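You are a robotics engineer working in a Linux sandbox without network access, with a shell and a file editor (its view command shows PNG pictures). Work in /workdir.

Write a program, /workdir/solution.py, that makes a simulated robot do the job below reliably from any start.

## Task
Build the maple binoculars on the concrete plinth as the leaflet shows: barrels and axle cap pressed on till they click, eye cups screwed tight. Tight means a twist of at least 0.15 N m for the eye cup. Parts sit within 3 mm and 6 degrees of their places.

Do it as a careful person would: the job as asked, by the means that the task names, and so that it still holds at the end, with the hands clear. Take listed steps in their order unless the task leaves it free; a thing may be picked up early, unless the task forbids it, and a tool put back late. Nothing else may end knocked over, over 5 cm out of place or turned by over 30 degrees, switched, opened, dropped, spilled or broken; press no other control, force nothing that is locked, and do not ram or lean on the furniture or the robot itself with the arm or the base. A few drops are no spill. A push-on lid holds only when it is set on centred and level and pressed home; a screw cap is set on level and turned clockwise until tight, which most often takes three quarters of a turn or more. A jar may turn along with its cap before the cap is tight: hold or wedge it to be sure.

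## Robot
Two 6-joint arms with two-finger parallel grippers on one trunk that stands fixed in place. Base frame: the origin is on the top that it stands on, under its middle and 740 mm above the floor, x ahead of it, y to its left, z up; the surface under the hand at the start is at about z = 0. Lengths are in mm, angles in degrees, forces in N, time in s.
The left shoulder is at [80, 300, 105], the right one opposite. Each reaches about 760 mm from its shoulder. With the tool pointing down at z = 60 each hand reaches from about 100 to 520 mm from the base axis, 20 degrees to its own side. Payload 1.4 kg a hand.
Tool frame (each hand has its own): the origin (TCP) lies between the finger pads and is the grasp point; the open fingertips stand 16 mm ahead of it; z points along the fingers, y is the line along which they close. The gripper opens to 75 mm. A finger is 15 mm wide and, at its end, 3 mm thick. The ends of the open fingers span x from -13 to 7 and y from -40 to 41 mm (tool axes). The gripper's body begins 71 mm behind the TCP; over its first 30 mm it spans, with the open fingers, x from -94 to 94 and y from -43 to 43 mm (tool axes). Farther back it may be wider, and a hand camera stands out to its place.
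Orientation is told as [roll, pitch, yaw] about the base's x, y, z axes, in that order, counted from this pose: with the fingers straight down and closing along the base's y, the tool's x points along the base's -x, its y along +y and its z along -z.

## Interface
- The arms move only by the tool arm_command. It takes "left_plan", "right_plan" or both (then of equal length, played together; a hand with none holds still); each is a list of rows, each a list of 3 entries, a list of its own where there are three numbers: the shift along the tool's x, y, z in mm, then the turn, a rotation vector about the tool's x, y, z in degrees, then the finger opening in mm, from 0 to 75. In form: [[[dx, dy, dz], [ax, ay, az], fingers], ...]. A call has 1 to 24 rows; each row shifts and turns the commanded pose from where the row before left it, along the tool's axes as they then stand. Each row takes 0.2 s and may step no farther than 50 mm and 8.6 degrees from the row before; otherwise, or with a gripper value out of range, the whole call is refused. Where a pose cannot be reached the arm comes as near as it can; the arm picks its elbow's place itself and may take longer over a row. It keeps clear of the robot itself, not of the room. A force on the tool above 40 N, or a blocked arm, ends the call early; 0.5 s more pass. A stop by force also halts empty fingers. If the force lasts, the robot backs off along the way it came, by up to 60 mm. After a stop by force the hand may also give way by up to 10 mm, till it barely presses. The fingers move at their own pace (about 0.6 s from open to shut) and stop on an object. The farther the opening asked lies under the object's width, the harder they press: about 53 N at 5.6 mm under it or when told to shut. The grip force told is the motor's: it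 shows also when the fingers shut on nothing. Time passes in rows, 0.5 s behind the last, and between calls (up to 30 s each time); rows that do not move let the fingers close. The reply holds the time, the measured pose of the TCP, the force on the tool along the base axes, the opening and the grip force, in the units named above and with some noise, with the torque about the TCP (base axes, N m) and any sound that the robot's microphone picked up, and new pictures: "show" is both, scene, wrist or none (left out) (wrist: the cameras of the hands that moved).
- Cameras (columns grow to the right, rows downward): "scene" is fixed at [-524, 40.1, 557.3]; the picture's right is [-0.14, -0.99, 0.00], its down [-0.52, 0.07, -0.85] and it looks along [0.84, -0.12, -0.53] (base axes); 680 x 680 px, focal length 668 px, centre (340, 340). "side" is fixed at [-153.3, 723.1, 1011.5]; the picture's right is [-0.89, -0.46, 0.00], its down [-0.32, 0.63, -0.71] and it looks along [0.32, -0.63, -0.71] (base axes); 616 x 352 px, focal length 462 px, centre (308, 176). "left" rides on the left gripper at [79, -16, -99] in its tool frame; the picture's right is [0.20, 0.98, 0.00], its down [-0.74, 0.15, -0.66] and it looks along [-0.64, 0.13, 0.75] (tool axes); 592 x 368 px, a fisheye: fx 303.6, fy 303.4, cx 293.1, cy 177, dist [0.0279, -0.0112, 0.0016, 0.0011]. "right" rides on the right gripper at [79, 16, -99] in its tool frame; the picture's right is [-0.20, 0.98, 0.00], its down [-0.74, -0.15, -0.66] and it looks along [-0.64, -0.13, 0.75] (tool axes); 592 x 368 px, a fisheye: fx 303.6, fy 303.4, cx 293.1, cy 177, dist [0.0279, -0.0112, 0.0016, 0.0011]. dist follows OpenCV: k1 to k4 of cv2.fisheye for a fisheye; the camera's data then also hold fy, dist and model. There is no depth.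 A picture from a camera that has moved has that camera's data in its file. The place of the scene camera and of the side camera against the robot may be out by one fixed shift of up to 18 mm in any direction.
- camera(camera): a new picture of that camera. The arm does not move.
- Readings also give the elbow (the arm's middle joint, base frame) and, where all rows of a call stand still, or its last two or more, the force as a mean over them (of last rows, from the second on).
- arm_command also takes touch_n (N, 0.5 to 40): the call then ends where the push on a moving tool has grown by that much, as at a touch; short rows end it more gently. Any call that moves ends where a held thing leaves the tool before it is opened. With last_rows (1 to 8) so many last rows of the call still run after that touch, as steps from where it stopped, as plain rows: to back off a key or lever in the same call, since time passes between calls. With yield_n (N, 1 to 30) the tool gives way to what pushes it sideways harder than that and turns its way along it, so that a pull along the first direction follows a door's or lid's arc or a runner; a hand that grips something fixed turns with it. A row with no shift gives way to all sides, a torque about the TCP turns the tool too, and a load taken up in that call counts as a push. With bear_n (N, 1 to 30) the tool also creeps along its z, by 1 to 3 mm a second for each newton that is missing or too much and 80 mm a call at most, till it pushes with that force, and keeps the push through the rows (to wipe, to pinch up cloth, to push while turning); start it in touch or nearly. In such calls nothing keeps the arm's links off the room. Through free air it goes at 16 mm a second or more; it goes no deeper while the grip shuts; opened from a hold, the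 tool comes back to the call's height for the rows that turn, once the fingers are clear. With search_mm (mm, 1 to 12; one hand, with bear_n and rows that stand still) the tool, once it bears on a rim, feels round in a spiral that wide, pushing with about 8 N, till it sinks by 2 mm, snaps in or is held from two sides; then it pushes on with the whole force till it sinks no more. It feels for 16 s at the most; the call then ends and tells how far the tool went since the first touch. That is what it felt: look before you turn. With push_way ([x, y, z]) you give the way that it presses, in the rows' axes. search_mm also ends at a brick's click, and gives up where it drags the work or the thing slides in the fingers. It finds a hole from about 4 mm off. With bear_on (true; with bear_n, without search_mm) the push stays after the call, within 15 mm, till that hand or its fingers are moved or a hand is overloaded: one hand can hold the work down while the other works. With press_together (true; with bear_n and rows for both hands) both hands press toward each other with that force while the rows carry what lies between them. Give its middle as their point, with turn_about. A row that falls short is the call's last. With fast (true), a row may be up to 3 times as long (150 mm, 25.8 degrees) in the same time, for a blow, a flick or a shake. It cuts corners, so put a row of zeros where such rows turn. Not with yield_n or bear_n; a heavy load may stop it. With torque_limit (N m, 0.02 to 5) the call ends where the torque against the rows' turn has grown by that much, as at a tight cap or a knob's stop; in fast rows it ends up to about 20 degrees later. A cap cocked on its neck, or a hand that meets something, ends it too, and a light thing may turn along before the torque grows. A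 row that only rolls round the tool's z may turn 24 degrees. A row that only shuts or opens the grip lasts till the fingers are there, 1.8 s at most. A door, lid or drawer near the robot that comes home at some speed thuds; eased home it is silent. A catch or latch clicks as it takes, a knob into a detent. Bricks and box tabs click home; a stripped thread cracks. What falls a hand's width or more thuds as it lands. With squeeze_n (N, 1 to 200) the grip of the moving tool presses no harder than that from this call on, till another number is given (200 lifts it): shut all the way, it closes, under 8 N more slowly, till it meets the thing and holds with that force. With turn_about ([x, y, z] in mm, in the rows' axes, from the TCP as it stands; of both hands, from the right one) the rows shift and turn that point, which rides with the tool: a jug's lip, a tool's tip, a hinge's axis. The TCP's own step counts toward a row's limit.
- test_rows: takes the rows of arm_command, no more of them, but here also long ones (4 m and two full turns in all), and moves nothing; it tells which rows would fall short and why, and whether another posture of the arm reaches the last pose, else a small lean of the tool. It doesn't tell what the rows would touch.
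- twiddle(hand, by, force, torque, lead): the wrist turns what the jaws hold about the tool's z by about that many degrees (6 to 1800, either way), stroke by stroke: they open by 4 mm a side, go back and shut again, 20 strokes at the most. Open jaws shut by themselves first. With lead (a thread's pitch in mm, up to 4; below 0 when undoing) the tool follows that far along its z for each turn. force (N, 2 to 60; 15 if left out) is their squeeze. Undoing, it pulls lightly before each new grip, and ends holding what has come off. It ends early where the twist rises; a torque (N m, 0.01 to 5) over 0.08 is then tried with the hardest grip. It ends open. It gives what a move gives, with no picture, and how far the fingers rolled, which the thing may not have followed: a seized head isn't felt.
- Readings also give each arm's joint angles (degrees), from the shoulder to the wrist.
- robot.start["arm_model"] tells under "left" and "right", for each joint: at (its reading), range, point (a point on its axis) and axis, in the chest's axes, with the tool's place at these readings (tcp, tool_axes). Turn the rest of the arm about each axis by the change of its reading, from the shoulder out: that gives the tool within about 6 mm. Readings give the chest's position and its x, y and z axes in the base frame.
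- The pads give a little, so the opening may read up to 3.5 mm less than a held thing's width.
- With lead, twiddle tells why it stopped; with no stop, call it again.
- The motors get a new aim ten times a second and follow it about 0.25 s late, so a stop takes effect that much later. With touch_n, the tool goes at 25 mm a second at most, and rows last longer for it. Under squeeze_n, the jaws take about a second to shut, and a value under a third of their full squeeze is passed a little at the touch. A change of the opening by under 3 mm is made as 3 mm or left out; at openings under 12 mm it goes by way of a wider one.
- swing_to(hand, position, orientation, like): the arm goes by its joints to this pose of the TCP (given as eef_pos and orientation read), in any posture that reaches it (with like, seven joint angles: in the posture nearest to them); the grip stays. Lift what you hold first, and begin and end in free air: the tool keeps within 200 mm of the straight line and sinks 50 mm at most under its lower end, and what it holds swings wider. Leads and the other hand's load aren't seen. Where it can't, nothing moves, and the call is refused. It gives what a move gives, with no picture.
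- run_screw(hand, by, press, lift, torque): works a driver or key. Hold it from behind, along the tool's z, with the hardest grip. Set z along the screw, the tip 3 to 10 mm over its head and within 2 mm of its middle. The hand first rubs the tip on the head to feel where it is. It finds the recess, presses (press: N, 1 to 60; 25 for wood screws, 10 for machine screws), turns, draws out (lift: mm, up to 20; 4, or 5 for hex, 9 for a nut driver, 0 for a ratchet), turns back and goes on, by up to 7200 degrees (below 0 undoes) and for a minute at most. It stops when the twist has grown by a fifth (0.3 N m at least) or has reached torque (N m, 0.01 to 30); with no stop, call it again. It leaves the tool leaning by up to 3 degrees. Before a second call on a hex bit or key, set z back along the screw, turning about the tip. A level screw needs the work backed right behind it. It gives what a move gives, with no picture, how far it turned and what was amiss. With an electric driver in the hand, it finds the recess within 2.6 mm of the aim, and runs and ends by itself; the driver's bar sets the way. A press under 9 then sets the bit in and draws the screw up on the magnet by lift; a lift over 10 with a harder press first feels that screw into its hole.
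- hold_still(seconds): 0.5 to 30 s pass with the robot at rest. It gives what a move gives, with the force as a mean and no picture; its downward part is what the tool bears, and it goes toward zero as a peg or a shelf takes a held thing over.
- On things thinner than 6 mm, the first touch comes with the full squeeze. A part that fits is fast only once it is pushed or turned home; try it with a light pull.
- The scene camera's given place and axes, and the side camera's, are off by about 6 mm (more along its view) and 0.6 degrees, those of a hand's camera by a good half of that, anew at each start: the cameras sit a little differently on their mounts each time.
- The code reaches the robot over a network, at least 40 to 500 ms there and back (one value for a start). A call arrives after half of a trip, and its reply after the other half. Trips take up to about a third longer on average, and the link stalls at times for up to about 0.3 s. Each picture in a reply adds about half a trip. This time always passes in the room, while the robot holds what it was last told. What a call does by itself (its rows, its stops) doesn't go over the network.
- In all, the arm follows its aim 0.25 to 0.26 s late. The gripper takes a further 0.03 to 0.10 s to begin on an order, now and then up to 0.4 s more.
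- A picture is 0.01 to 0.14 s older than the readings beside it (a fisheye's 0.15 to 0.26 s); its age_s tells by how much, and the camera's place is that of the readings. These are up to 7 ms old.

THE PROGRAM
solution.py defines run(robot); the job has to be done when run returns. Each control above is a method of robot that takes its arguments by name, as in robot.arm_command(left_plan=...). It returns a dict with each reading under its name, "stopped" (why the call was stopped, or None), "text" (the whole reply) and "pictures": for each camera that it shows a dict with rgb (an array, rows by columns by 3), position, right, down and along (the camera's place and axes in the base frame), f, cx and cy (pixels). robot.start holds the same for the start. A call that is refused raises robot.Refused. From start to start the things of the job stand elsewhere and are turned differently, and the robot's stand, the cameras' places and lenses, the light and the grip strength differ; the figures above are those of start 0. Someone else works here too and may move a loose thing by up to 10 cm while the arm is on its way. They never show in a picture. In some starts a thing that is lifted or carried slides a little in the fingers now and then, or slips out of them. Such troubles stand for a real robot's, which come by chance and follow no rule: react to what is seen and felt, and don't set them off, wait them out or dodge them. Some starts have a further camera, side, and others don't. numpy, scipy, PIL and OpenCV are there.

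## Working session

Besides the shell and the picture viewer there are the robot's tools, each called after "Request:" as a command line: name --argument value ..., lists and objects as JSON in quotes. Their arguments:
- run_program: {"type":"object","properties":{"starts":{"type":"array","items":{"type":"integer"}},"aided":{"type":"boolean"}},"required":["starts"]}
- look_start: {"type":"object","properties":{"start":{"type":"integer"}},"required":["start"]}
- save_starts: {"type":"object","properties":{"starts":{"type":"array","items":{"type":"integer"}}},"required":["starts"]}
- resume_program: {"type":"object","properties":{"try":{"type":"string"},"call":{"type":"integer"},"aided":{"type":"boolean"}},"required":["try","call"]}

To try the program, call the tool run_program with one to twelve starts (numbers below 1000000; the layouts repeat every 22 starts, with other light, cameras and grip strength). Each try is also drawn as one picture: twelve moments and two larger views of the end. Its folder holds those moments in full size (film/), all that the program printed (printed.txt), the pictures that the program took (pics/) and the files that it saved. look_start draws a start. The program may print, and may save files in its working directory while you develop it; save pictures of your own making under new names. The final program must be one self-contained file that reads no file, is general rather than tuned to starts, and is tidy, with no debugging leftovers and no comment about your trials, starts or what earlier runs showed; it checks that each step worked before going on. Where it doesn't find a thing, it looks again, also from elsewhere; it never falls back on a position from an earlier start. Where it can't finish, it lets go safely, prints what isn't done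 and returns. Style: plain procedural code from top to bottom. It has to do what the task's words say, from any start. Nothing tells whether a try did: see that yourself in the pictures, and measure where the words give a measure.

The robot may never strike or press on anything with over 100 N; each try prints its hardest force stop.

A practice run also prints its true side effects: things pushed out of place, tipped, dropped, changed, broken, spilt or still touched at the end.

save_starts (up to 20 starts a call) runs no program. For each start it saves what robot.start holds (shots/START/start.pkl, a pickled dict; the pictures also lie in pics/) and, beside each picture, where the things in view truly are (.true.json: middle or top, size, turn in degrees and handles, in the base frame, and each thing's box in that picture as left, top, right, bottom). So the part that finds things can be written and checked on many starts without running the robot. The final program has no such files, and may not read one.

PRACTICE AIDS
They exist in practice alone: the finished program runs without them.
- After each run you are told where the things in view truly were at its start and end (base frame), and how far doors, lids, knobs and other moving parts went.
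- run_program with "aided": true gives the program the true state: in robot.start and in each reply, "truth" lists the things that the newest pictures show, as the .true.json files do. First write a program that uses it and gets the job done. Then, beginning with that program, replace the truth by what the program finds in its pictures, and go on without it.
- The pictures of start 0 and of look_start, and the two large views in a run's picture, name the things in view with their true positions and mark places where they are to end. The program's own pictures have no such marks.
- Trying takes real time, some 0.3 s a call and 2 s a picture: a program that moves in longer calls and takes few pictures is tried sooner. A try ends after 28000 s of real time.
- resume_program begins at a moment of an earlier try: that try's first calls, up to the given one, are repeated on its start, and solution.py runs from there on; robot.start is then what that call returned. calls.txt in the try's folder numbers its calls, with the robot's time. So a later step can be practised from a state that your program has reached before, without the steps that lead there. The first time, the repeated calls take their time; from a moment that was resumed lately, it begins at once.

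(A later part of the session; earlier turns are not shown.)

```bash
cd /workdir; cat src/3_see.py
```

```text
# ---------------------------------------------------------------- pictures

# Log red/green and log blue/green, counted from those of the table top.
COLOURS = {"table": (0, 0), "grey": (0.16, 0.12), "concrete": (0.2, -0.04), "maple": (0.31, -0.13),
           "walnut": (0.52, -0.21), "red": (1.1, 0.02), "blue": (-0.45, 0.6), "brass": (0.42, -0.8),
           "floor": (-0.05, 0.22)}
COLOUR_INDEX = {name: i for i, name in enumerate(list(COLOURS) + ["black"])}


def picture_pose(picture):
    left, _, right = np.linalg.svd(np.array([picture["right"], picture["down"], picture["along"]]).T)
    pose = shift(*picture["position"])
    pose[:3, :3] = left @ right
    return pose


def table_tone(tones, camera):
    """The table top as this camera shows it: the greenest large area, unless a greener one has been seen before."""
    greenness = np.array([-1, -0.75, 0])
    lit, smooth = tones[..., 2] > 3.8, cv2.medianBlur(tones, 5) @ greenness
    table = lit & (smooth >= np.percentile(smooth[lit], 92))
    for _ in range(3):
        own = np.median(tones[table], 0)
        off = norm(tones[..., :2] - own[:2], axis=-1)
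        table = lit & (off < off[lit].min() + 0.08)
    before = job.table_colour.setdefault(camera, own)
    if table.mean() > 0.1 and (own - before) @ greenness > -0.06:
        job.table_colour[camera] = own
    return job.table_colour[camera]


def colour_map(rgb, camera):
    """Names each pixel's colour. The table top is the reference, which takes out the camera's cast."""
    light = np.log(cv2.GaussianBlur(rgb.astype(np.float32), (0, 0), 1.0) + 6)
    tones = np.dstack([light[..., 0] - light[..., 1], light[..., 2] - light[..., 1], light[..., 1]])
    red, blue, green = np.moveaxis(tones - table_tone(tones, camera), -1, 0)
    names = np.argmin([(red - a) ** 2 + (blue - b) ** 2 for a, b in COLOURS.values()], 0).astype(np.uint8)
    names[(names <= COLOUR_INDEX["concrete"]) & (names > 0) & (green < -0.35)] = COLOUR_INDEX["black"]
    names[(names == 0) & (green < -1.1)] = COLOUR_INDEX["black"]
    return names


def new_view(picture, camera):
    rgb = np.asarray(picture["rgb"])
    view = Record(focal=np.array([picture["f"], picture.get("fy", picture["f"])]),
                  centre=np.array([picture["cx"], picture["cy"]]), dist=picture.get("dist"),
                  limit=np.array(rgb.shape[1::-1]) - 1, pose=picture_pose(picture), arm=job.arms.get(camera),
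                  tone=cv2.GaussianBlur(rgb.astype(np.float32) + 6, (0, 0), 0.5),
                  colours=colour_map(rgb, camera), light=job.table_colour[camera][2],
                  hand=np.zeros(rgb.shape[:2], np.uint8), seen={})
    if view.arm:
        view.read = solve(view.arm.base, view.pose @ inv(view.arm.mount)) - GIVE * view.arm.strain
        view.width = view.arm.width
        for side, piece in HAND_PIECES:
            corners = apply(inv(mount(view.arm)) @ shift(y=side * view.width / 2), piece.corners)
            between = np.linspace(corners[:, None], corners[None], 7).reshape(-1, 3)
            paint(view.hand, project(view, between[between[:, 2] > 1]))
        view.hand = cv2.dilate(view.hand, np.ones((7, 7)))
    return view


def fisheye_gain(view, angle):
    return 1 + np.polyval(list(view.dist)[::-1] + [0], angle ** 2)


def project(view, points):
    """The pixels of points that are given in the camera's axes."""
    if view.dist is None:
        scale = 1 / np.maximum(points[..., 2], 1)
    else:
        off = np.hypot(points[..., 0], points[..., 1]) + 1e-9
        angle = np.arctan2(off, points[..., 2])
        scale = angle * fisheye_gain(view, np.minimum(angle, 1.5)) / off
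    return points[..., :2] * scale[..., None] * view.focal + view.centre


def on_level(view, pixels, z):
    """Where the pixels' rays meet the height z; far away for rays that do not go down."""
    flat = (np.asarray(pixels, float) - view.centre) / view.focal
    off = norm(flat, axis=-1, keepdims=True)
    angle = np.arctan(off)
    if view.dist is not None:
        for _ in range(5):
            angle = off / fisheye_gain(view, angle)
    ray = np.concatenate([unit(flat) * np.sin(angle), np.cos(angle)], -1) @ view.pose[:3, :3].T
    return view.pose[:3, 3] + ray * np.abs(view.pose[2, 3] - z) / np.maximum(-ray[..., 2:], 0.01)


def within(view, pixels, border=0):
    return ((pixels >= border) & (pixels <= view.limit - border)).all(-1)


def sample(image, pixels):
    x, y = (np.clip(pixels[..., i] + 0.5, 0, image.shape[1 - i] - 1).astype(int) for i in (0, 1))
    return image[y, x]


def paint(mask, pixels):
    cv2.fillConvexPoly(mask, cv2.convexHull(np.round(pixels * 8).astype(np.int32)), 1, shift=3)


def silhouette(view, hulls, pose):
    """The mask of a shape at this pose in the camera's axes."""
    mask = np.zeros_like(view.hand)
    for hull in hulls:
        paint(mask, project(view, apply(pose, hull)))
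    return mask


# ---------------------------------------------------------------- what a picture should show

def place_camera(view):
    """Updates the view's pose, and how that pose depends on the arm's errors."""
    arm = view.arm
    poses = chain(true_base(arm), view.read + joint_error(arm, view.read))
    view.pose = poses[6] @ mount(arm)
    joints = jacobian(poses, view.pose[:3, 3])
    view.by_error = np.hstack([lever(view.pose[:3, 3] - true_base(arm)[:3, 3]), joints, joints * loads(view.read),
                               joints, block_diag(poses[6, :3, :3], poses[6, :3, :3])])


def world_pose(part):
    """A held part's pose is kept in the axes of that hand's camera."""
    return tool_pose(part.holder) @ mount(part.holder) @ part.pose if part.holder else part.pose


def seen_pose(view, part):
    return part.pose if part.holder and part.holder is view.arm else inv(view.pose) @ world_pose(part)


def seen_by_state(view, part):
    """How the part's pose in the camera's axes depends on the filter's state."""
    matrix = np.zeros((6, len(job.doubt)))
    if part.holder:
        matrix[:, part.slot] = np.eye(6)
    else:
        axes = block_diag(view.pose[:3, :3].T, view.pose[:3, :3].T)
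        matrix[:, part.slot] = axes
        matrix[:, view.arm.slot] = -axes @ lever(part.pose[:3, 3] - view.pose[:3, 3]) @ view.by_error
    return matrix


def edges(form, eye):
    """A shape's rims and the lines where its sides turn away from the eye: points, sharp corners, and tangents.

    The tangents' length is the points' weight. It is less where two faces meet in view, as there the light decides,
    and well rounded corners count only where they are part of the outline.
    """
    corners, along, faces, chamfers = form.rims
    to_side, to_flat = ((eye - corners) * faces[:, 0]).sum(1)[:, None], ((eye - corners) * faces[:, 1]).sum(1)[:, None]
    outer = to_side * to_flat < 0
    rim = corners - chamfers * np.where(outer & (np.abs(to_side) > np.abs(to_flat)), faces[:, 0], faces[:, 1])
    plain = (outer | (chamfers < 0.65))[:, 0]
    points, tangents = [], [(along * np.where(outer, 1, 0.4))[plain]]
    for layer in form.layers:
        foot, rise, grow = outline(layer, layer.r0), layer.z1 - layer.z0, layer.r1 - layer.r0
        facing = ((eye[:2] - foot) * AROUND).sum(1) > grow / rise * (eye[2] - layer.z0)
        count = int(rise / 2)
        for i in np.flatnonzero(facing != np.roll(facing, 1)):
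            along = np.r_[AROUND[i] * grow, rise] / count
            points.append(np.r_[foot[i], layer.z0] + (np.arange(count)[:, None] + 0.5) * along)
            tangents.append(np.tile(along, (count, 1)))
    return np.vstack([rim[plain]] + points), np.vstack([corners[plain]] + points), np.vstack(tangents)


def behind_layers(layers, points, eye, margin):
    """Which points the layers, grown by the margin, hide from the eye."""
    way = eye - points
    way[np.abs(way) < 1e-6] = 1e-6
    start = 0.5 / norm(way, axis=1)
    flat = (way[:, :2] ** 2).sum(1)
    hidden = np.zeros(len(points), bool)
    for layer in layers:
        ends = (np.array([[layer.z0 + 0.1], [layer.z1 - 0.1]]) - points[:, 2]) / way[:, 2]
        enter, leave = np.maximum(ends.min(0), start), np.minimum(ends.max(0), 1)
        closest = [((x - points[:, 0]) * way[:, 0] - points[:, 1] * way[:, 1]) / flat for x in {layer.x0, layer.x1}]
        across = [(layer.x0 - points[:, 0]) / way[:, 0], -points[:, 1] / way[:, 1]]
        steps = np.minimum(np.maximum([enter, leave] + across + closest, enter), leave)
        on = points + steps[..., None] * way
        blocked = (enter < leave) & (side_distance(layer, on).min(0) < margin)
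        for x, radius in layer.holes:
            blocked &= np.hypot(on[:2, :, 0] - x, on[:2, :, 1]).max(0) > radius - margin
        hidden |= blocked
    return hidden


def behind_hand(arm, width, points):
    """Which points, given in the camera's axes, the hand hides."""
    hidden = np.zeros(len(points), bool)
    for side, piece in HAND_PIECES:
        camera = shift(y=-side * width / 2) @ mount(arm)
        room = 1.0 - piece.faces[:, 3] - piece.faces[:, :3] @ camera[:3, 3]
        rate = points @ camera[:3, :3].T @ piece.faces[:, :3].T + 1e-9
        enter = np.where(rate < 0, room / rate, 0).max(1)
        hidden |= enter < np.where(rate > 0, room / rate, 1).min(1).clip(max=1)
    return hidden


def in_sight(view, part, pose, points):
    """Which points of a part, at this pose in the camera's axes, the picture shows."""
    seen = apply(pose, points)
    keep = within(view, project(view, seen), 4)
    keep[keep] = ~behind_layers(part.form.layers, points[keep], inv(pose)[:3, 3], -0.15)
    keep[keep] = ~behind_hand(view.arm, view.width, seen[keep])
    middle = apply(pose, part.form.middle)
    for other in job.parts + job.leaflet[:1]:
        if other is part or not keep.any():
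            continue
        other_pose = seen_pose(view, other)
        centre = apply(other_pose, other.form.middle)
        along = np.clip(centre @ middle / (middle @ middle), 0, 1)
        if norm(centre - along * middle) < other.form.size + part.form.size:
            back = inv(other_pose)
            keep[keep] = ~behind_layers(other.form.layers, apply(back, seen[keep]), back[:3, 3], 0.5)
    return keep


def visible_edges(view, part, pose):
    points, corners, tangents = edges(part.form, inv(pose)[:3, 3])
    keep = in_sight(view, part, pose, corners)
    return points[keep], tangents[keep]


# ---------------------------------------------------------------- matching edges

def crossing(view, pose, points, tangents):
    """For edge points: pixel, direction across the edge, length in pixels, and pixels across per step of the pose."""
    seen, along = apply(pose, points), tangents @ pose[:3, :3].T
    normal = unit(np.cross(seen, along))
    pixels, across, ahead = project(view, np.stack([seen, seen + 0.1 * normal, seen + 0.1 * along]))
    rate = 10 * norm(across - pixels, axis=1)[:, None]
    by_step = rate * np.c_[normal, np.cross(seen - pose[:3, 3], normal) * DEG]
    return pixels, unit(across - pixels), 10 * norm(ahead - pixels, axis=1), by_step


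def contrast(tone, pixels, across):
    """How strongly brightness and colour change across the edge at these pixels (points x samples x 2)."""
    along = across[:, None, ::-1] * [1, -1]
    change = 0
    for aside, sign in itertools.product((-0.7, 0.7), (-0.5, 0.5)):
        at = (pixels + aside * along + sign * across[:, None]).astype(np.float32)
        light = cv2.remap(tone, at, None, cv2.INTER_LINEAR, borderMode=cv2.BORDER_REPLICATE)
        change = change + sign * light
    grey = change.mean(-1, keepdims=True)
    return np.sqrt((grey[..., 0] ** 2 + 2 * ((change - grey) ** 2).sum(-1)) / (4 * light.mean((1, 2))[:, None]))


def nearest_edge(view, pixels, across, reach):
    """How far across each point the likeliest edge lies, and how strong it is."""
    offsets = np.arange(-reach - 0.5, reach + 0.51, 0.5)
    strength = contrast(view.tone, pixels[:, None] + across[:, None] * offsets[:, None], across)
    left, here, right = strength[:, :-2], strength[:, 1:-1], strength[:, 2:]
    peaks = here * (here >= left) * (here > right)
    best = (np.arange(len(pixels)), (peaks * np.exp(-(offsets[1:-1] / reach) ** 2)).argmax(1))
    fine = 0.25 * (left - right)[best] / np.minimum((left - 2 * here + right)[best], -1e-6)
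    return offsets[1:-1][best[1]] + np.clip(fine, -0.25, 0.25), peaks[best]


def best_shift(view, pixels, across, doubt, reach):
    """The shift in the picture that lays the edge points best on edges."""
    some = slice(None, None, len(pixels) // 100 + 1)
    shifts = grid(*[np.linspace(-reach, reach, int(min(2 * reach + 1, 51)))] * 2)
    unlikely = ((shifts @ inv(doubt + np.eye(2))) * shifts).sum(1)
    shifts, unlikely = shifts[unlikely < 14], unlikely[unlikely < 14]
    strength = contrast(view.tone, pixels[some, None] + shifts, across[some])
    return shifts[(np.minimum(strength, 0.45).mean(0) * (1 - 0.015 * unlikely)).argmax()]


def match(view, part, pose, doubt, farthest=45):
    """Fits the part's edges to the picture, from a pose in the camera's axes that has this covariance.

    Gives the step from that pose and how many pixels it moves the edges, the picture's evidence as information
    and pull, and the share and length of the edges found.
    """
    points, tangents = visible_edges(view, part, pose)
    if len(points) < 12:
        return None
    pixels, across, length, by_step = crossing(view, pose, points, tangents)
    if length.sum() < 30:
        return None
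    step, reaches = np.zeros(6), (2.5, 1.5, 1.5)
    loose = np.sqrt(((by_step @ doubt) * by_step).sum(1).max())
    if loose > 1.0:
        middle = apply(pose, points.mean(0))
        moves = (project(view, middle + np.eye(3)) - project(view, middle)).T @ lever(middle - pose[:3, 3])[:3]
        spread_px = moves @ doubt @ moves.T
        found = best_shift(view, pixels, across, spread_px, min(3 * loose, farthest))
        gain = doubt @ moves.T @ inv(spread_px + 0.3 * np.eye(2))
        warp = np.sqrt(((by_step @ (doubt - gain @ moves @ doubt)) * by_step).sum(1).mean())
        step, reaches = gain @ found, [reach for reach in (10, 8, 6, 5) if reach < 2.5 * warp] + [4, 3, 2.5, 2, 1.5, 1.5]
    for reach in reaches:
        pixels, across, length, by_step = crossing(view, nudge(pose, step), points, tangents)
        offset, strength = nearest_edge(view, pixels, across, reach)
        weight = np.minimum(length / 3, 1) * np.clip((strength - 0.12) / 0.5, 0, 1) / 0.4 ** 2
        wanted, miss = offset + by_step @ step, offset
        for scale in (reach / 2, reach / 3, reach / 4):
            weighed = by_step.T * weight / (1 + (miss / scale) ** 2)
            information, pull = weighed @ by_step, weighed @ wanted
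            step = np.linalg.solve(np.eye(6) + doubt @ information, doubt @ pull)
            miss = wanted - by_step @ step
    good = (np.abs(miss) < np.maximum(0.7, 0.4 * norm(by_step[:, :3], axis=1))) & (strength > 0.2)
    return Record(step=step, pose=nudge(pose, step), information=information, pull=pull,
                  share=length[good].sum() / length.sum(), length=length[good].sum(),
                  moved=np.sqrt(np.average((by_step @ step) ** 2, weights=length)))


def colour_share(view, part, pose, colour):
    """The share of the part's open surface that shows this colour."""
    mask = cv2.erode(silhouette(view, part.form.body, pose), np.ones((3, 3))) > view.hand
    return np.mean(view.colours[mask] == COLOUR_INDEX[colour]) if mask.sum() > 15 else np.nan


# ---------------------------------------------------------------- the filter

def correct(by_state, information, pull):
    """One Kalman update of the arms' errors and the parts' poses."""
    shared = job.doubt @ by_state.T
    gain = shared @ inv(np.eye(len(pull)) + information @ by_state @ shared)
    change = gain @ pull
    job.doubt -= gain @ information @ shared.T
    job.doubt = (job.doubt + job.doubt.T) / 2
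    for arm in job.arms.values():
        arm.error = arm.error + change[arm.slot]
    for part in job.parts:
        part.pose = nudge(part.pose, change[part.slot])


def set_doubt(slot, spreads):
    job.doubt[slot, :] = job.doubt[:, slot] = 0
    job.doubt[slot, slot] = np.diag(np.square(spreads))


def looseness(part, spreads):
    """The covariance of a part's pose for these spreads along and about the table's axes."""
    axes = world_pose(part)[:3, :3] @ part.pose[:3, :3].T
    spin = part.pose[:3, 2] * (part.form.period == 0)
    factor = block_diag(axes.T, (np.eye(3) - np.outer(spin, spin)) @ axes.T) * spreads
    return factor @ factor.T


def add_doubt(part, spreads):
    job.doubt[part.slot, part.slot] += looseness(part, spreads)


def reset_doubt(part, spreads):
    set_doubt(part.slot, np.zeros(6))
    add_doubt(part, spreads)


def evidence(view, part, fit):
    """A fit's information and pull, allowing for the bias that blur gives to the edges of small things."""
    ray = apply(fit.pose, part.form.middle)
    pixel = norm(ray) / view.focal[0]
    bias = block_diag(np.eye(3) * (0.05 + 0.2 * pixel) ** 2 + np.outer(ray, ray) * (0.15 * pixel / part.form.size) ** 2,
                      np.eye(3) * (0.3 * pixel / part.form.size / DEG) ** 2)
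    damping = inv(np.eye(6) + fit.information @ bias)
    return damping @ fit.information, damping @ fit.pull


def use_fit(view, part, fit):
    correct(seen_by_state(view, part), *evidence(view, part, fit))
    place_camera(view)
    view.seen[part.number] = fit


def try_part(view, part, farthest=45):
    by_state = seen_by_state(view, part)
    return match(view, part, seen_pose(view, part), by_state @ job.doubt @ by_state.T, farthest)


def in_picture(view, part):
    middle = apply(seen_pose(view, part), part.form.middle)
    return norm(middle) < 40 * part.form.size and within(view, project(view, middle), -300 * part.form.size / norm(middle))


SLIP = [0.7, 0.7, 3, 3, 3, 1]  # how a part may slide in the fingers


def follow_held(view, part):
    """Keeps the pose that a held part had when it was gripped, unless the picture plainly shows that it has slid."""
    own = job.doubt[part.slot, part.slot]
    loose = own + looseness(part, SLIP)
    fit = match(view, part, part.pose, loose)
    if not fit:
        return
    kept, hand = part.pose, inv(mount(part.holder)) @ PINCH
    for angle in (-12, 12, -25, 25) if fit.share < 0.6 else ():
        pose = hand @ turn(1, angle) @ inv(hand) @ kept
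        other = match(view, part, pose, loose)
        if other and other.share > max(fit.share + 0.15, 0.65):
            part.pose, fit = pose, other
    if fit.share > 0.45:
        information, pull = evidence(view, part, fit)
        gains = [pull @ doubt @ np.linalg.solve(np.eye(6) + information @ doubt, pull) for doubt in (own, loose)]
        view.seen[part.number] = fit
        if part.pose is not kept or gains[1] - gains[0] > 12 and fit.moved > 1:
            add_doubt(part, SLIP)
            use_fit(view, part, fit)


def try_nearby(view, part, fit):
    """A loose part that fits badly may have been shifted or turned a little. Gives the better fit."""
    by_state = seen_by_state(view, part)
    spreads, kept = [4, 4, 0, 0, 0, 8], part.pose
    doubt = by_state @ job.doubt @ by_state.T + by_state[:, part.slot] @ looseness(part, spreads) @ by_state[:, part.slot].T
    for angle in (0, -18, 18) if part.form.period else (0,):
        pose = nudge(kept, np.r_[0, 0, 0, 0, 0, angle])
        other = match(view, part, inv(view.pose) @ pose, doubt)
        if other and other.share > max(fit.share + 0.15, 0.65):
            part.pose, fit = pose, other
    if part.pose is not kept:
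        add_doubt(part, spreads)
    return fit


def absorb(view):
    """Matches the known parts in a hand's picture, the plainest first. Gives the loose ones that fit badly, and how."""
    arm = view.arm
    arm.error[JITTER] = 0
    set_doubt(slice(arm.slot.start + JITTER.start, arm.slot.start + JITTER.stop), ERROR_SPREAD[JITTER])
    place_camera(view)
    view.seen, doubted = {}, []
    if held_by(arm):
        follow_held(view, held_by(arm))
    for part in sorted(job.parts, key=lambda part: norm(seen_pose(view, part)[:3, 3]) / part.form.size):
        fit = not part.holder and in_picture(view, part) and try_part(view, part)
        if not fit:
            continue
        if fit.share < 0.7 and job.surveyed and not part.built:
            fit = try_nearby(view, part, fit)
        if fit.share > 0.5 and not colour_share(view, part, fit.pose, "table") > 0.6:
            use_fit(view, part, fit)
        if not part.built and (fit.share < 0.75 or part.number not in view.seen):
            doubted.append((part, fit.share))
    return doubted
```

```bash
cd /workdir; cat src/4_find.py
```

```text
# ---------------------------------------------------------------- finding parts

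def named(name):
    return [part for part in job.parts if part.name == name]


def lacking():
    return [name for name in SHAPES if len(named(name)) < (2 if name in PAIRED else 1)]


def add_part(name, pose):
    number = min(set(range(MOST_PARTS)) - {part.number for part in job.parts})
    part = Record(name=name, form=SHAPES[name], pose=pose, number=number, holder=None, built=False,
                  slot=slice(2 * ERRORS + 6 * number, 2 * ERRORS + 6 * number + 6))
    job.parts.append(part)
    level = 0.15 if slant(pose) < 1 else 1.0
    reset_doubt(part, [40, 40, level, level, level, 10])
    return part


def known(part):
    return any(other is part for other in job.parts)


def forget(part):
    if known(part):
        job.parts[:] = [other for other in job.parts if other is not part]
        set_doubt(part.slot, np.zeros(6))


def lose(part, place):
    """Forgets a part that has got away near a place, and may have fallen over."""
    job.dropped.add(part.name)
    job.last_place = place
    forget(part)


def rests(name):
    """The poses in which a part is looked for, each with the period of its turn about the vertical."""
    form = SHAPES[name]
    found = [(np.eye(4), form.period)]
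    if form.lying and (name == "barrel" or name in job.dropped):
        found.append((shift(z=form.lying[1]) @ turn(1, form.lying[0]), 360))
    return found


def guesses(view, blob, name, blind):
    """The poses of a kind of part that cover a patch of colour best, each with its overlap."""
    form = SHAPES[name]
    rows, columns = np.nonzero(blob)
    centre, to_camera, found = np.array([columns.mean(), rows.mean()]), inv(view.pose), []
    for rest, period in rests(name):
        middle = apply(rest, np.vstack(form.body)).mean(0)
        aim = on_level(view, centre, middle[2])
        if norm(aim - view.pose[:3, 3]) > 30 * form.size:
            continue
        for yaw in range(0, max(period, 1), 12):
            pose = shift(*aim[:2]) @ turn(2, yaw) @ shift(*-middle[:2]) @ rest
            mask = silhouette(view, form.body, to_camera @ pose)
            moments = cv2.moments(mask & ~blind, True)
            if not 0.5 < moments["m00"] / len(rows) < 2:
                continue
            pose[:3, 3] += aim - on_level(view, np.array([moments["m10"], moments["m01"]]) / moments["m00"], middle[2])
            mask = silhouette(view, form.body, to_camera @ pose)
            whole, mask = cv2.countNonZero(mask), mask & ~blind
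            if cv2.countNonZero(mask) > 0.6 * whole:
                found.append((cv2.countNonZero(mask & blob) / cv2.countNonZero(mask | blob), name, pose))
    return sorted(found, key=lambda guess: -guess[0])[:3]


def band_round(mask):
    return cv2.dilate(mask, np.ones((13, 13))) > cv2.dilate(mask, np.ones((7, 7)))


def table_round(view, mask, blind):
    """The share of bare table in a band round a mask."""
    around = band_round(mask) & (blind == 0)
    return np.mean(view.colours[around] == COLOUR_INDEX["table"]) if around.any() else 0


WARM = ("maple", "walnut", "red")


def warm_colour(view, blob):
    """Tells the warm colours apart by a whole patch, since glare makes single pixels look alike."""
    table = view.tone[band_round(blob) & (view.colours == COLOUR_INDEX["table"])]
    light = np.log(view.tone[blob > 0] / np.median(table, 0))
    red, green = np.percentile([light[:, 0] - light[:, 1], light[:, 1]], 75, axis=1)
    return "red" if red > 0.78 else "walnut" if red - 0.3 * green > 0.43 else "maple"


def identify(view, patch, blind, wanted):
    """The wanted part that a patch of colour plainly shows, with its pose and fit; or None."""
    kinds = [name for name, form in SHAPES.items() if form.colour == patch.colour]
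    if patch.area < 60 or not set(kinds) & set(wanted):
        return None
    found = [guess for name in kinds for guess in guesses(view, patch.blob, name, blind) if guess[0] > 0.6]
    if not any(name in wanted for _, name, _ in found):
        return None
    scored = []
    for overlap, name, pose in found:
        part = add_part(name, pose)
        fit = try_part(view, part, farthest=3)
        forget(part)
        if fit and fit.share > 0.55:
            scored.append(Record(score=overlap + fit.share, name=name, pose=pose, fit=fit))
    best = max(scored, key=lambda entry: entry.score - 0.1 * lies(entry.pose), default=None)
    if not best or best.score < max([1.35] + [entry.score + 0.12 for entry in scored if entry.name != best.name]):
        return None
    on_table = table_round(view, silhouette(view, SHAPES[best.name].body, best.fit.pose), blind) > 0.55
    plain = patch.whole > 0.93 or len(kinds) == 1 or best.fit.length > 150 and best.fit.share > 0.8
    return best if on_table and plain and best.name in wanted else None


def patches(view, wanted):
    """The patches of colour that stand alone on the table and may be wanted parts, and where nothing can be told."""
    blind = view.hand.copy()
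    for thing in job.parts + job.leaflet:
        if in_picture(view, thing):
            blind |= cv2.dilate(silhouette(view, thing.form.hulls, seen_pose(view, thing)), np.ones((5, 5)))
    beside_blind, found = cv2.dilate(blind, np.ones((3, 3))), []
    for colours in sorted({WARM if SHAPES[name].colour in WARM else (SHAPES[name].colour,) for name in wanted}):
        mask = np.isin(view.colours, [COLOUR_INDEX[colour] for colour in colours]).astype(np.uint8) & ~blind
        mask = cv2.morphologyEx(mask, cv2.MORPH_OPEN, np.ones((3, 3)))
        for contour in cv2.findContours(mask, cv2.RETR_EXTERNAL, cv2.CHAIN_APPROX_NONE)[0]:
            rim, blob = contour[:, 0], cv2.drawContours(np.zeros_like(blind), [contour], 0, 1, -1)
            if within(view, rim, 1).mean() > 0.6 and table_round(view, blob, blind) > 0.4:
                found.append(Record(area=cv2.countNonZero(blob), blob=blob, pixel=rim.mean(0),
                                    colour=warm_colour(view, blob) if colours is WARM else colours[0],
                                    whole=np.mean(within(view, rim, 1) & (sample(beside_blind, rim) == 0))))
    return sorted(found, key=lambda patch: -patch.area), blind


def reconsider(view, part, share):
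    """Forgets a part that fits badly if it is plainly gone, or if its patch plainly shows something else."""
    pose, doubt = seen_pose(view, part), job.doubt.copy()
    near = norm(pose[:3, 3]) < 20 * part.form.size
    gone = job.surveyed and near and part.number not in view.seen and colour_share(view, part, pose, "table") > 0.6
    forget(part)
    if gone:
        return
    mask = silhouette(view, part.form.body, pose)
    found, blind = patches(view, [part.name])
    patch = next((patch for patch in found if (mask & patch.blob).sum() > 0.2 * patch.area), None)
    guess = patch and identify(view, patch, blind, SHAPES)
    if not guess or guess.fit.share < share + 0.15:
        job.parts.append(part)
        job.doubt = doubt
    elif guess.name in lacking():
        use_fit(view, add_part(guess.name, guess.pose), guess.fit)


def read_view(view):
    """Learns all that a hand's picture shows of the known parts, and adds the lacking ones that it shows."""
    for part, share in absorb(view):
        reconsider(view, part, share)
    if lacking():
        found, blind = patches(view, lacking())
        for patch in found:
            guess = identify(view, patch, blind, lacking())
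            if guess:
                use_fit(view, add_part(guess.name, guess.pose), guess.fit)
```

```bash
cd /workdir; cat src/5_move.py
```

```text
# ---------------------------------------------------------------- keeping clear

BOARD_WIDTH, BOARD_LENGTH, BOARD_LEAN = 422, 303, 30
BOARD = shape("grey", [solid(0, BOARD_LENGTH + 4, 1, x=(0, 30), y=BOARD_WIDTH / 2)])
STAND = shape("grey", [solid(0, 60, 1, x=(40, 192), y=BOARD_WIDTH / 2), solid(60, 200, 1, x=(120, 192), y=BOARD_WIDTH / 2)])
POST = shape("grey", [solid(0, 40, 54), solid(40, 90, 44)])
POLE = shape("grey", [solid(0, 600, 30)])
ARM_BASE = shape("grey", [solid(0, 6, 5, x=(-45, 45), y=100), solid(6, 150, 50)])
KEEP_OUT = [solid(0, 60, 55, y=72), solid(60, 85, 44, y=72), solid(85, 165, 68)]  # the robot goes no nearer to an arm's base
OWN_CIRCLE = 300  # no wall stands this near to an arm's base
TALLEST_PART = 78
ROOM = 14  # kept round the hand and what it carries on their way


def fixture(form, pose):
    return Record(form=form, pose=pose, holder=None, built=True)


def held_by(arm):
    return next((part for part in job.parts if part.holder is arm), None)


def arm_balls(arm, joints, opening, laden=True):
    """Centres, radii, and the number of those that go with the hand, for an array of postures."""
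    poses = chain(true_base(arm), joints)
    hand = arm.balls[:, :4] + np.outer(arm.balls[:, 4], [0, opening / 2, 0, 0])
    part = held_by(arm)
    if part and laden:
        hand = np.vstack([hand, np.c_[apply(mount(arm) @ part.pose, part.form.balls[:, :3]), part.form.balls[:, 3]]])
    groups = [(6, hand)] + list(LINK_BALLS.items())
    return (np.concatenate([apply(poses[:, link], balls[:, :3]) for link, balls in groups], 1),
            np.concatenate([balls[:, 3] for _, balls in groups]), len(hand))


def clearance(arm, joints, opening, ignore=(), laden=True):
    """For each posture, the least room between the arm and all else; 40 stands for plenty."""
    centres, radii, in_hand = arm_balls(arm, joints, opening, laden)
    room = np.minimum(centres[..., 2] - radii + np.where(radii < 6, 8, 0), 40)
    to_wall = (job.walls[:, 2] - centres[..., :2] @ job.walls[:, :2].T).min(-1)
    room = np.minimum(room, np.maximum(to_wall, OWN_CIRCLE - norm(centres[..., :2] - arm.base[:2, 3], axis=-1)) - radii)
    own = centres[:, :in_hand, None] - centres[:, None, in_hand:in_hand + len(LINK_BALLS[1]):2]
    room[:, :in_hand] = np.minimum(room[:, :in_hand], norm(own, axis=-1).min(-1) - radii[:in_hand] - 45)
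    as_read = arm_balls(arm, joints - arm.error[ZERO], opening, False)
    bare = as_read[0][:, :as_read[2]] - arm.error[:3]
    allowed = np.min([distance_to(KEEP_OUT, bare - each.base[:3, 3]) for each in job.arms.values()]
                     + [distance_to(POST.layers, bare) - 8], 0)
    room[:, :as_read[2]] = np.minimum(room[:, :as_read[2]], allowed - radii[:as_read[2]])
    squares = (centres ** 2).sum(-1)
    for thing in job.parts + job.fixtures + job.leaflet + job.planned:
        if thing.holder or any(thing is other for other in ignore):
            continue
        middle = apply(thing.pose, thing.form.middle)
        near = squares - 2 * centres @ middle + middle @ middle < (thing.form.size + radii + 30) ** 2
        if thing.form is ARM_BASE and norm(thing.pose[:3, 3] - arm.base[:3, 3]) < 1:
            near[:, in_hand:] = False
        if near.any():
            distance = distance_to(thing.form.layers, apply(inv(thing.pose), centres[near]))
            radius = radii[np.nonzero(near)[1]]
            room[near] = np.minimum(room[near], distance - radius - (0 if thing.built else np.minimum(radius / 2, 5)))
    other = other_arm(arm)
    far, far_radii, _ = arm_balls(other, other.rest[None], 75, False)
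    far, far_radii, big = far[0, far_radii > 3], far_radii[far_radii > 3], radii > 3
    apart = np.sqrt(np.abs(squares[:, big, None] - 2 * centres[:, big] @ far.T + (far ** 2).sum(1))) - far_radii
    room[:, big] = np.minimum(room[:, big], apart.min(-1) - radii[big] - 40)
    return room.min(1)


def lowest(arm, joints):
    """For each posture, the height of the lowest point of the hand and what it carries."""
    centres, radii, in_hand = arm_balls(arm, joints, 75)
    return (centres[:, :in_hand, 2] - radii[:in_hand]).min(1)


def other_arm(arm):
    return next(other for other in job.arms.values() if other is not arm)


STRIDE = np.array([3.5, 3.5, 3.5, 6, 6, 7.5])  # degrees of each joint for a row


def between(start, end, pace=1.0):
    """The postures from start (left out) to end, at most pace strides apart."""
    count = int(np.abs((end - start) / STRIDE).max() / pace) + 1
    return np.linspace(start, end, count + 1)[1:]


def route(arm, start, goal, opening):
    """Postures that lead from start to goal without touching anything, above the loose parts where the ends allow."""
    at_ends = clearance(arm, np.array([start, goal]), opening)
    floor = min(TALLEST_PART + 5, lowest(arm, np.array([start, goal])).min() - 5)

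    def clear(a, b):
        for pace in (2, 0.35):
            path = between(a, b, pace)
            off_ends = [np.abs((path - end) / STRIDE).max(1) for end in (start, goal)]
            need = np.min([np.full(len(path), ROOM)] + [room - 2 + off for room, off in zip(at_ends, off_ends)], 0)
            if lowest(arm, path).min() < floor or (clearance(arm, path, opening) < need).any():
                return False
        return True

    if clear(start, goal):
        return [goal]
    leaving, arriving = [], []
    for scatter in (1, 2, 4, 7):
        share = job.random.uniform(-0.1, 1.1, (150, 1)).clip(0, 1)
        stops = start + share * (goal - start) + scatter * (
            job.random.normal(size=(150, 6)) * [3, 5, 5, 6, 5, 8] + [0, -5, 0, 0, 0, 0])
        stops = stops[(slack(arm, stops) > 4) & (lowest(arm, stops) > floor)]
        stops = stops[clearance(arm, stops, opening) > ROOM + 5] if len(stops) else stops
        for stop in sorted(stops, key=lambda s: norm((s - start) / STRIDE) + norm((s - goal) / STRIDE))[:25]:
            from_start, to_goal = clear(start, stop), clear(stop, goal)
            if from_start and to_goal:
                return [stop, goal]
            leaving += [stop] * from_start
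            arriving += [stop] * to_goal
        pairs = sorted(itertools.product(leaving, arriving), key=lambda pair: norm((pair[0] - pair[1]) / STRIDE))
        for first, second in pairs[:25]:
            if clear(first, second):
                return [first, second, goal]
    raise Trouble(f"the {arm.name} arm finds no free way")


# ---------------------------------------------------------------- moving

# A command has to lead a joint: by its friction, by more of that for each N m of load, and by its sag for each N m.
RUB, DRAG, SAG = range(3)
LEAD_MEAN = np.array([[0.6, 0.5, 0.5, 1.25, 1.15, 0.9], [0, 0.14, 0.14, 0, 0, 0], [0, -0.04, -0.04, -0.15, 0, 0]])
LEAD_SPREAD = np.array([[0.1, 0.1, 0.1, 0.2, 0.2, 0.15], [0, 0.02, 0.02, 0, 0, 0], [0, 0.02, 0.02, 0.15, 0.15, 0]])

# A joint cannot be led by less than a few tenths of a degree. A short pulse beyond KICK moves it by smaller steps.
KICK = np.array([0.95, 1.0, 1.0, 1.7, 1.6, 1.2])
KICK_YIELD = 0.45  # degrees of movement for each degree of pulse
KICK_SCATTER = np.array([0.5, 0.5, 0.5, 0.25, 0.17, 0.17])  # as a share of the step
JOINTS = np.arange(6)
DRIFT_ROWS = 30  # after so many rows their sum may no longer be the commanded pose


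def take_readings(reply):
    """Follows the joint readings, less the give of the links. Pictures set them more finely."""
    for arm in job.arms.values():
        arm.angles = list(reply[arm.name + "_joint angles"])
        angles = np.delete(arm.angles, 2) - [0, 0, 0, 0, 90, 0]
        angles[[0, 4, 5]] *= -np.sign(arm.base[1, 3])
        arm.strain = np.zeros(6) if arm.aim is None else arm.aim - angles
        arm.read = arm.read + (angles - GIVE * arm.strain) - arm.told
        arm.told, arm.width = angles - GIVE * arm.strain, reply[arm.name + "_gripper_width"]
    job.heard += str(reply.get("heard") or "")
    return reply


def anchor(arm):
    """Rows count from the commanded pose, which is unknown after a stop and drifts on long ways. This sets it anew."""
    aim = rest_aim(arm, posture(arm))
    pose = chain(arm.base, aim)[6]
    level = pose @ DOWN
    angles = [np.arctan2(level[2, 1], level[2, 2]), -np.arcsin(level[2, 0]), np.arctan2(level[1, 0], level[0, 0])]
    try:
        reply = job.robot.swing_to(hand=arm.name, position=pose[:3, 3].tolist(),
                                   orientation=(np.array(angles) / DEG).tolist(), like=arm.angles)
    except job.robot.Refused:
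        if arm.aim is None:
            arm.aim, arm.sent, arm.rows = aim, pose, DRIFT_ROWS + 1
        return
    arm.aim, arm.sent, arm.rows = aim, pose, 0
    take_readings(reply)


def command(arm, aims, opening=None, **options):
    """Plays commanded joint angles as rows, then sets a new opening. Where it ends early, arm.aim is None.

    The rows are rounded as the robot rounds them, so that their sum stays its commanded pose.
    """
    if arm.aim is None:
        anchor(arm)
    aims, rows = list(np.clip(aims, LOWEST + 0.2, HIGHEST - 0.2)), []
    for start, end in zip([arm.aim] + aims, aims):
        step = gap(arm.sent, chain(arm.base, end)[6])
        count = int(max(norm(step[:3]) / 44, norm(step[3:]) / 8)) + 1
        for pose in chain(arm.base, np.linspace(start, end, count + 1)[1:])[:, 6]:
            step = inv(arm.sent) @ pose
            rows.append([step[:3, 3].round(1).tolist(), rotvec(step).round(2).tolist(), arm.opening])
            arm.sent = arm.sent @ nudge(np.eye(4), np.ravel(rows[-1][:2]))
    if opening is not None:
        arm.opening = float(np.clip(opening, 0, 75))
        rows.append([[0, 0, 0], [0, 0, 0], arm.opening])
    arm.rows += len(rows)
    for first in range(0, len(rows), 24):
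        arm.aim = None
        reply = job.robot.arm_command(**{arm.name + "_plan": rows[first:first + 24]}, **options)
        if reply["stopped"] or any("out of reach" in key for key in reply):
            break
        arm.aim = aims[-1]
    return take_readings(reply)


def rest_aim(arm, joints):
    """The command under which the joints stand unstrained in this true posture."""
    return joints - joint_error(arm, joints - arm.error[ZERO]) + arm.lead[SAG] * loads(joints)


def friction(arm, joints):
    """How far a command has to lead each joint to keep it moving."""
    return arm.lead[RUB] + arm.lead[DRAG] * np.abs(loads(joints))


def leading(arm, path):
    """The commands that lead the joints through true postures, and the way that each joint went last."""
    before, way, aims = posture(arm), np.zeros(6), []
    for point in path:
        moving = np.abs(point - before) > 0.02
        way, before = np.where(moving, np.sign(point - before), way), np.where(moving, point, before)
        aims.append(rest_aim(arm, before) + way * friction(arm, before))
    return aims, way


def drive(arm, path, **options):
    """Moves through true postures and eases off at the end."""
    aims, way = leading(arm, path)
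    command(arm, aims + aims[-1:] * 2 + [rest_aim(arm, path[-1])], **options)
    return way


def learn_lead(arm, way, miss):
    """A Kalman update of the arm's leads, from how far the joints that went this way have fallen short."""
    load = loads(arm.read)
    rates = np.hstack([np.diag(way), np.diag(way * np.abs(load)), np.diag(np.abs(way) * load)])
    doubt = arm.lead_doubt + np.diag(LEAD_SPREAD.ravel() ** 2) / 200
    gain = doubt @ rates.T @ inv(rates @ doubt @ rates.T + 0.3 ** 2 * np.eye(6))
    arm.lead += (gain @ np.clip(miss, -0.8, 0.8)).reshape(3, 6)
    arm.lead_doubt = doubt - gain @ rates @ doubt


def free_move(arm, path):
    """A move that meets nothing, and so shows how far the joints lag."""
    if arm.rows > DRIFT_ROWS:
        anchor(arm)
    start = posture(arm)
    way = drive(arm, path)
    if arm.aim is None:
        raise Trouble(f"the {arm.name} arm was stopped on its way")
    learn_lead(arm, way * (way * (path[-1] - start) > 1), path[-1] - posture(arm))


def travel(arm, goal):
    path, start = [], posture(arm)
    for stop in route(arm, start, goal, max(arm.width, 0 if held_by(arm) else arm.opening)):
        ease = np.linspace(0, 1, int(1.3 * len(between(start, stop))) + 2)[1:, None]
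        path += list(start + (stop - start) * (1 - np.cos(np.pi * ease)) / 2)
        start = stop
    free_move(arm, path)


def glide(arm, joints, point, goal, pace):
    """Postures, pace mm apart, that take a point of the hand (a pose in the tool's axes) straight to a goal.

    Where a joint is at its limit, the hand leans instead.
    """
    base, weights, path = true_base(arm), np.array([1, 1, 1, 0.7, 0.7, 0.7]), []
    low, high = LOWEST + 1.7 + arm.error[ZERO], HIGHEST - 1.7 + arm.error[ZERO]
    start = chain(base, joints)[6] @ point
    step = gap(start, goal)
    for share in np.linspace(0, 1, int(max(norm(step[:3]), 2 * norm(step[3:])) / pace) + 2)[1:]:
        for _ in range(4):
            poses = chain(base, joints)
            now = poses[6] @ point
            miss = gap(now, nudge(start, share * step)) * weights
            rates = jacobian(poses, now[:3, 3]) * weights[:, None]
            for _ in range(2):
                change = np.linalg.solve(rates.T @ rates + 0.05 * np.eye(6), rates.T @ miss)
                rates = rates * ~(((joints >= high) & (change > 0)) | ((joints <= low) & (change < 0)))
            joints = np.clip(joints + np.clip(change, -5, 5), low, high)
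        path.append(joints)


def inch(arm, change):
    """A small step of some joints."""
    read, start, way = arm.read, posture(arm), np.sign(change)
    end = rest_aim(arm, start + change)
    if np.abs(change).max() > 0.8:
        drive(arm, [start + change * (np.abs(change) > 0.4)])
        return
    rows = (way > 0).astype(int), JOINTS
    pulse = way * (arm.kick[rows] + arm.lead[DRAG] * np.abs(loads(start))) + change / KICK_YIELD
    command(arm, [rest_aim(arm, start) + pulse, end, end])
    arm.read = np.where((way == 0) & (np.abs(arm.read - read) < 0.15), read, arm.read)
    short = np.clip(way * (start + change - posture(arm)), -0.3, 0.3)
    arm.kick[rows] = np.clip(arm.kick[rows] + 0.4 * short / KICK_YIELD, KICK - 0.6, KICK + 0.6)


JOINT_SETS = grid(*[(0, 1)] * 6)[1:]


def amend(arm, now, goal, weights):
    """Inches a pose that goes with the hand towards its goal, by the set of joints that promises most."""
    if arm.rows > DRIFT_ROWS:
        anchor(arm)
    miss = weights @ gap(now, goal)
    rates = weights @ jacobian(chain(true_base(arm), posture(arm)), now[:3, 3])
    used = rates * JOINT_SETS[:, None]
    changes = np.linalg.solve(used.transpose(0, 2, 1) @ used + 0.1 * np.eye(6), (miss @ used)[..., None])[..., 0]
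    scatter = (0.06 * JOINT_SETS + KICK_SCATTER * np.minimum(np.abs(changes), 0.6)) * norm(rates, axis=0)
    beyond = slack(arm, posture(arm) + changes) < min(1.7, slack(arm, posture(arm)) - 0.01)
    caution = 0.7 if norm(miss) < 2.5 else 0.2
    inch(arm, changes[np.argmin(norm(miss - changes @ rates.T, axis=1) ** 2 + caution * norm(scatter, axis=1) ** 2 + 100 * beyond)])


def settle(arm, point, goal, weights, tries=10):
    """Inches a point of the hand (a pose in the tool's axes) to its goal. Gives the weighted miss that is left."""
    for attempt in range(tries + 1):
        now = tool_pose(arm) @ point
        miss = norm(weights @ gap(now, goal))
        if miss < 1 + 0.025 * attempt ** 2 or attempt == tries:
            return miss
        amend(arm, now, goal, weights)


def relax(arm):
    command(arm, [rest_aim(arm, posture(arm))] * 2)


def set_fingers(arm, opening):
    command(arm, [rest_aim(arm, posture(arm))], opening)


def look(arm, searching=False):
    """Takes a picture with the hand's camera. It corrects the known parts' poses and, when searching, the list of parts."""
    view = new_view(job.robot.camera(camera=arm.name)["pictures"][arm.name], arm.name)
    arm.read = view.read
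    if searching:
        read_view(view)
    else:
        absorb(view)
    return view
```

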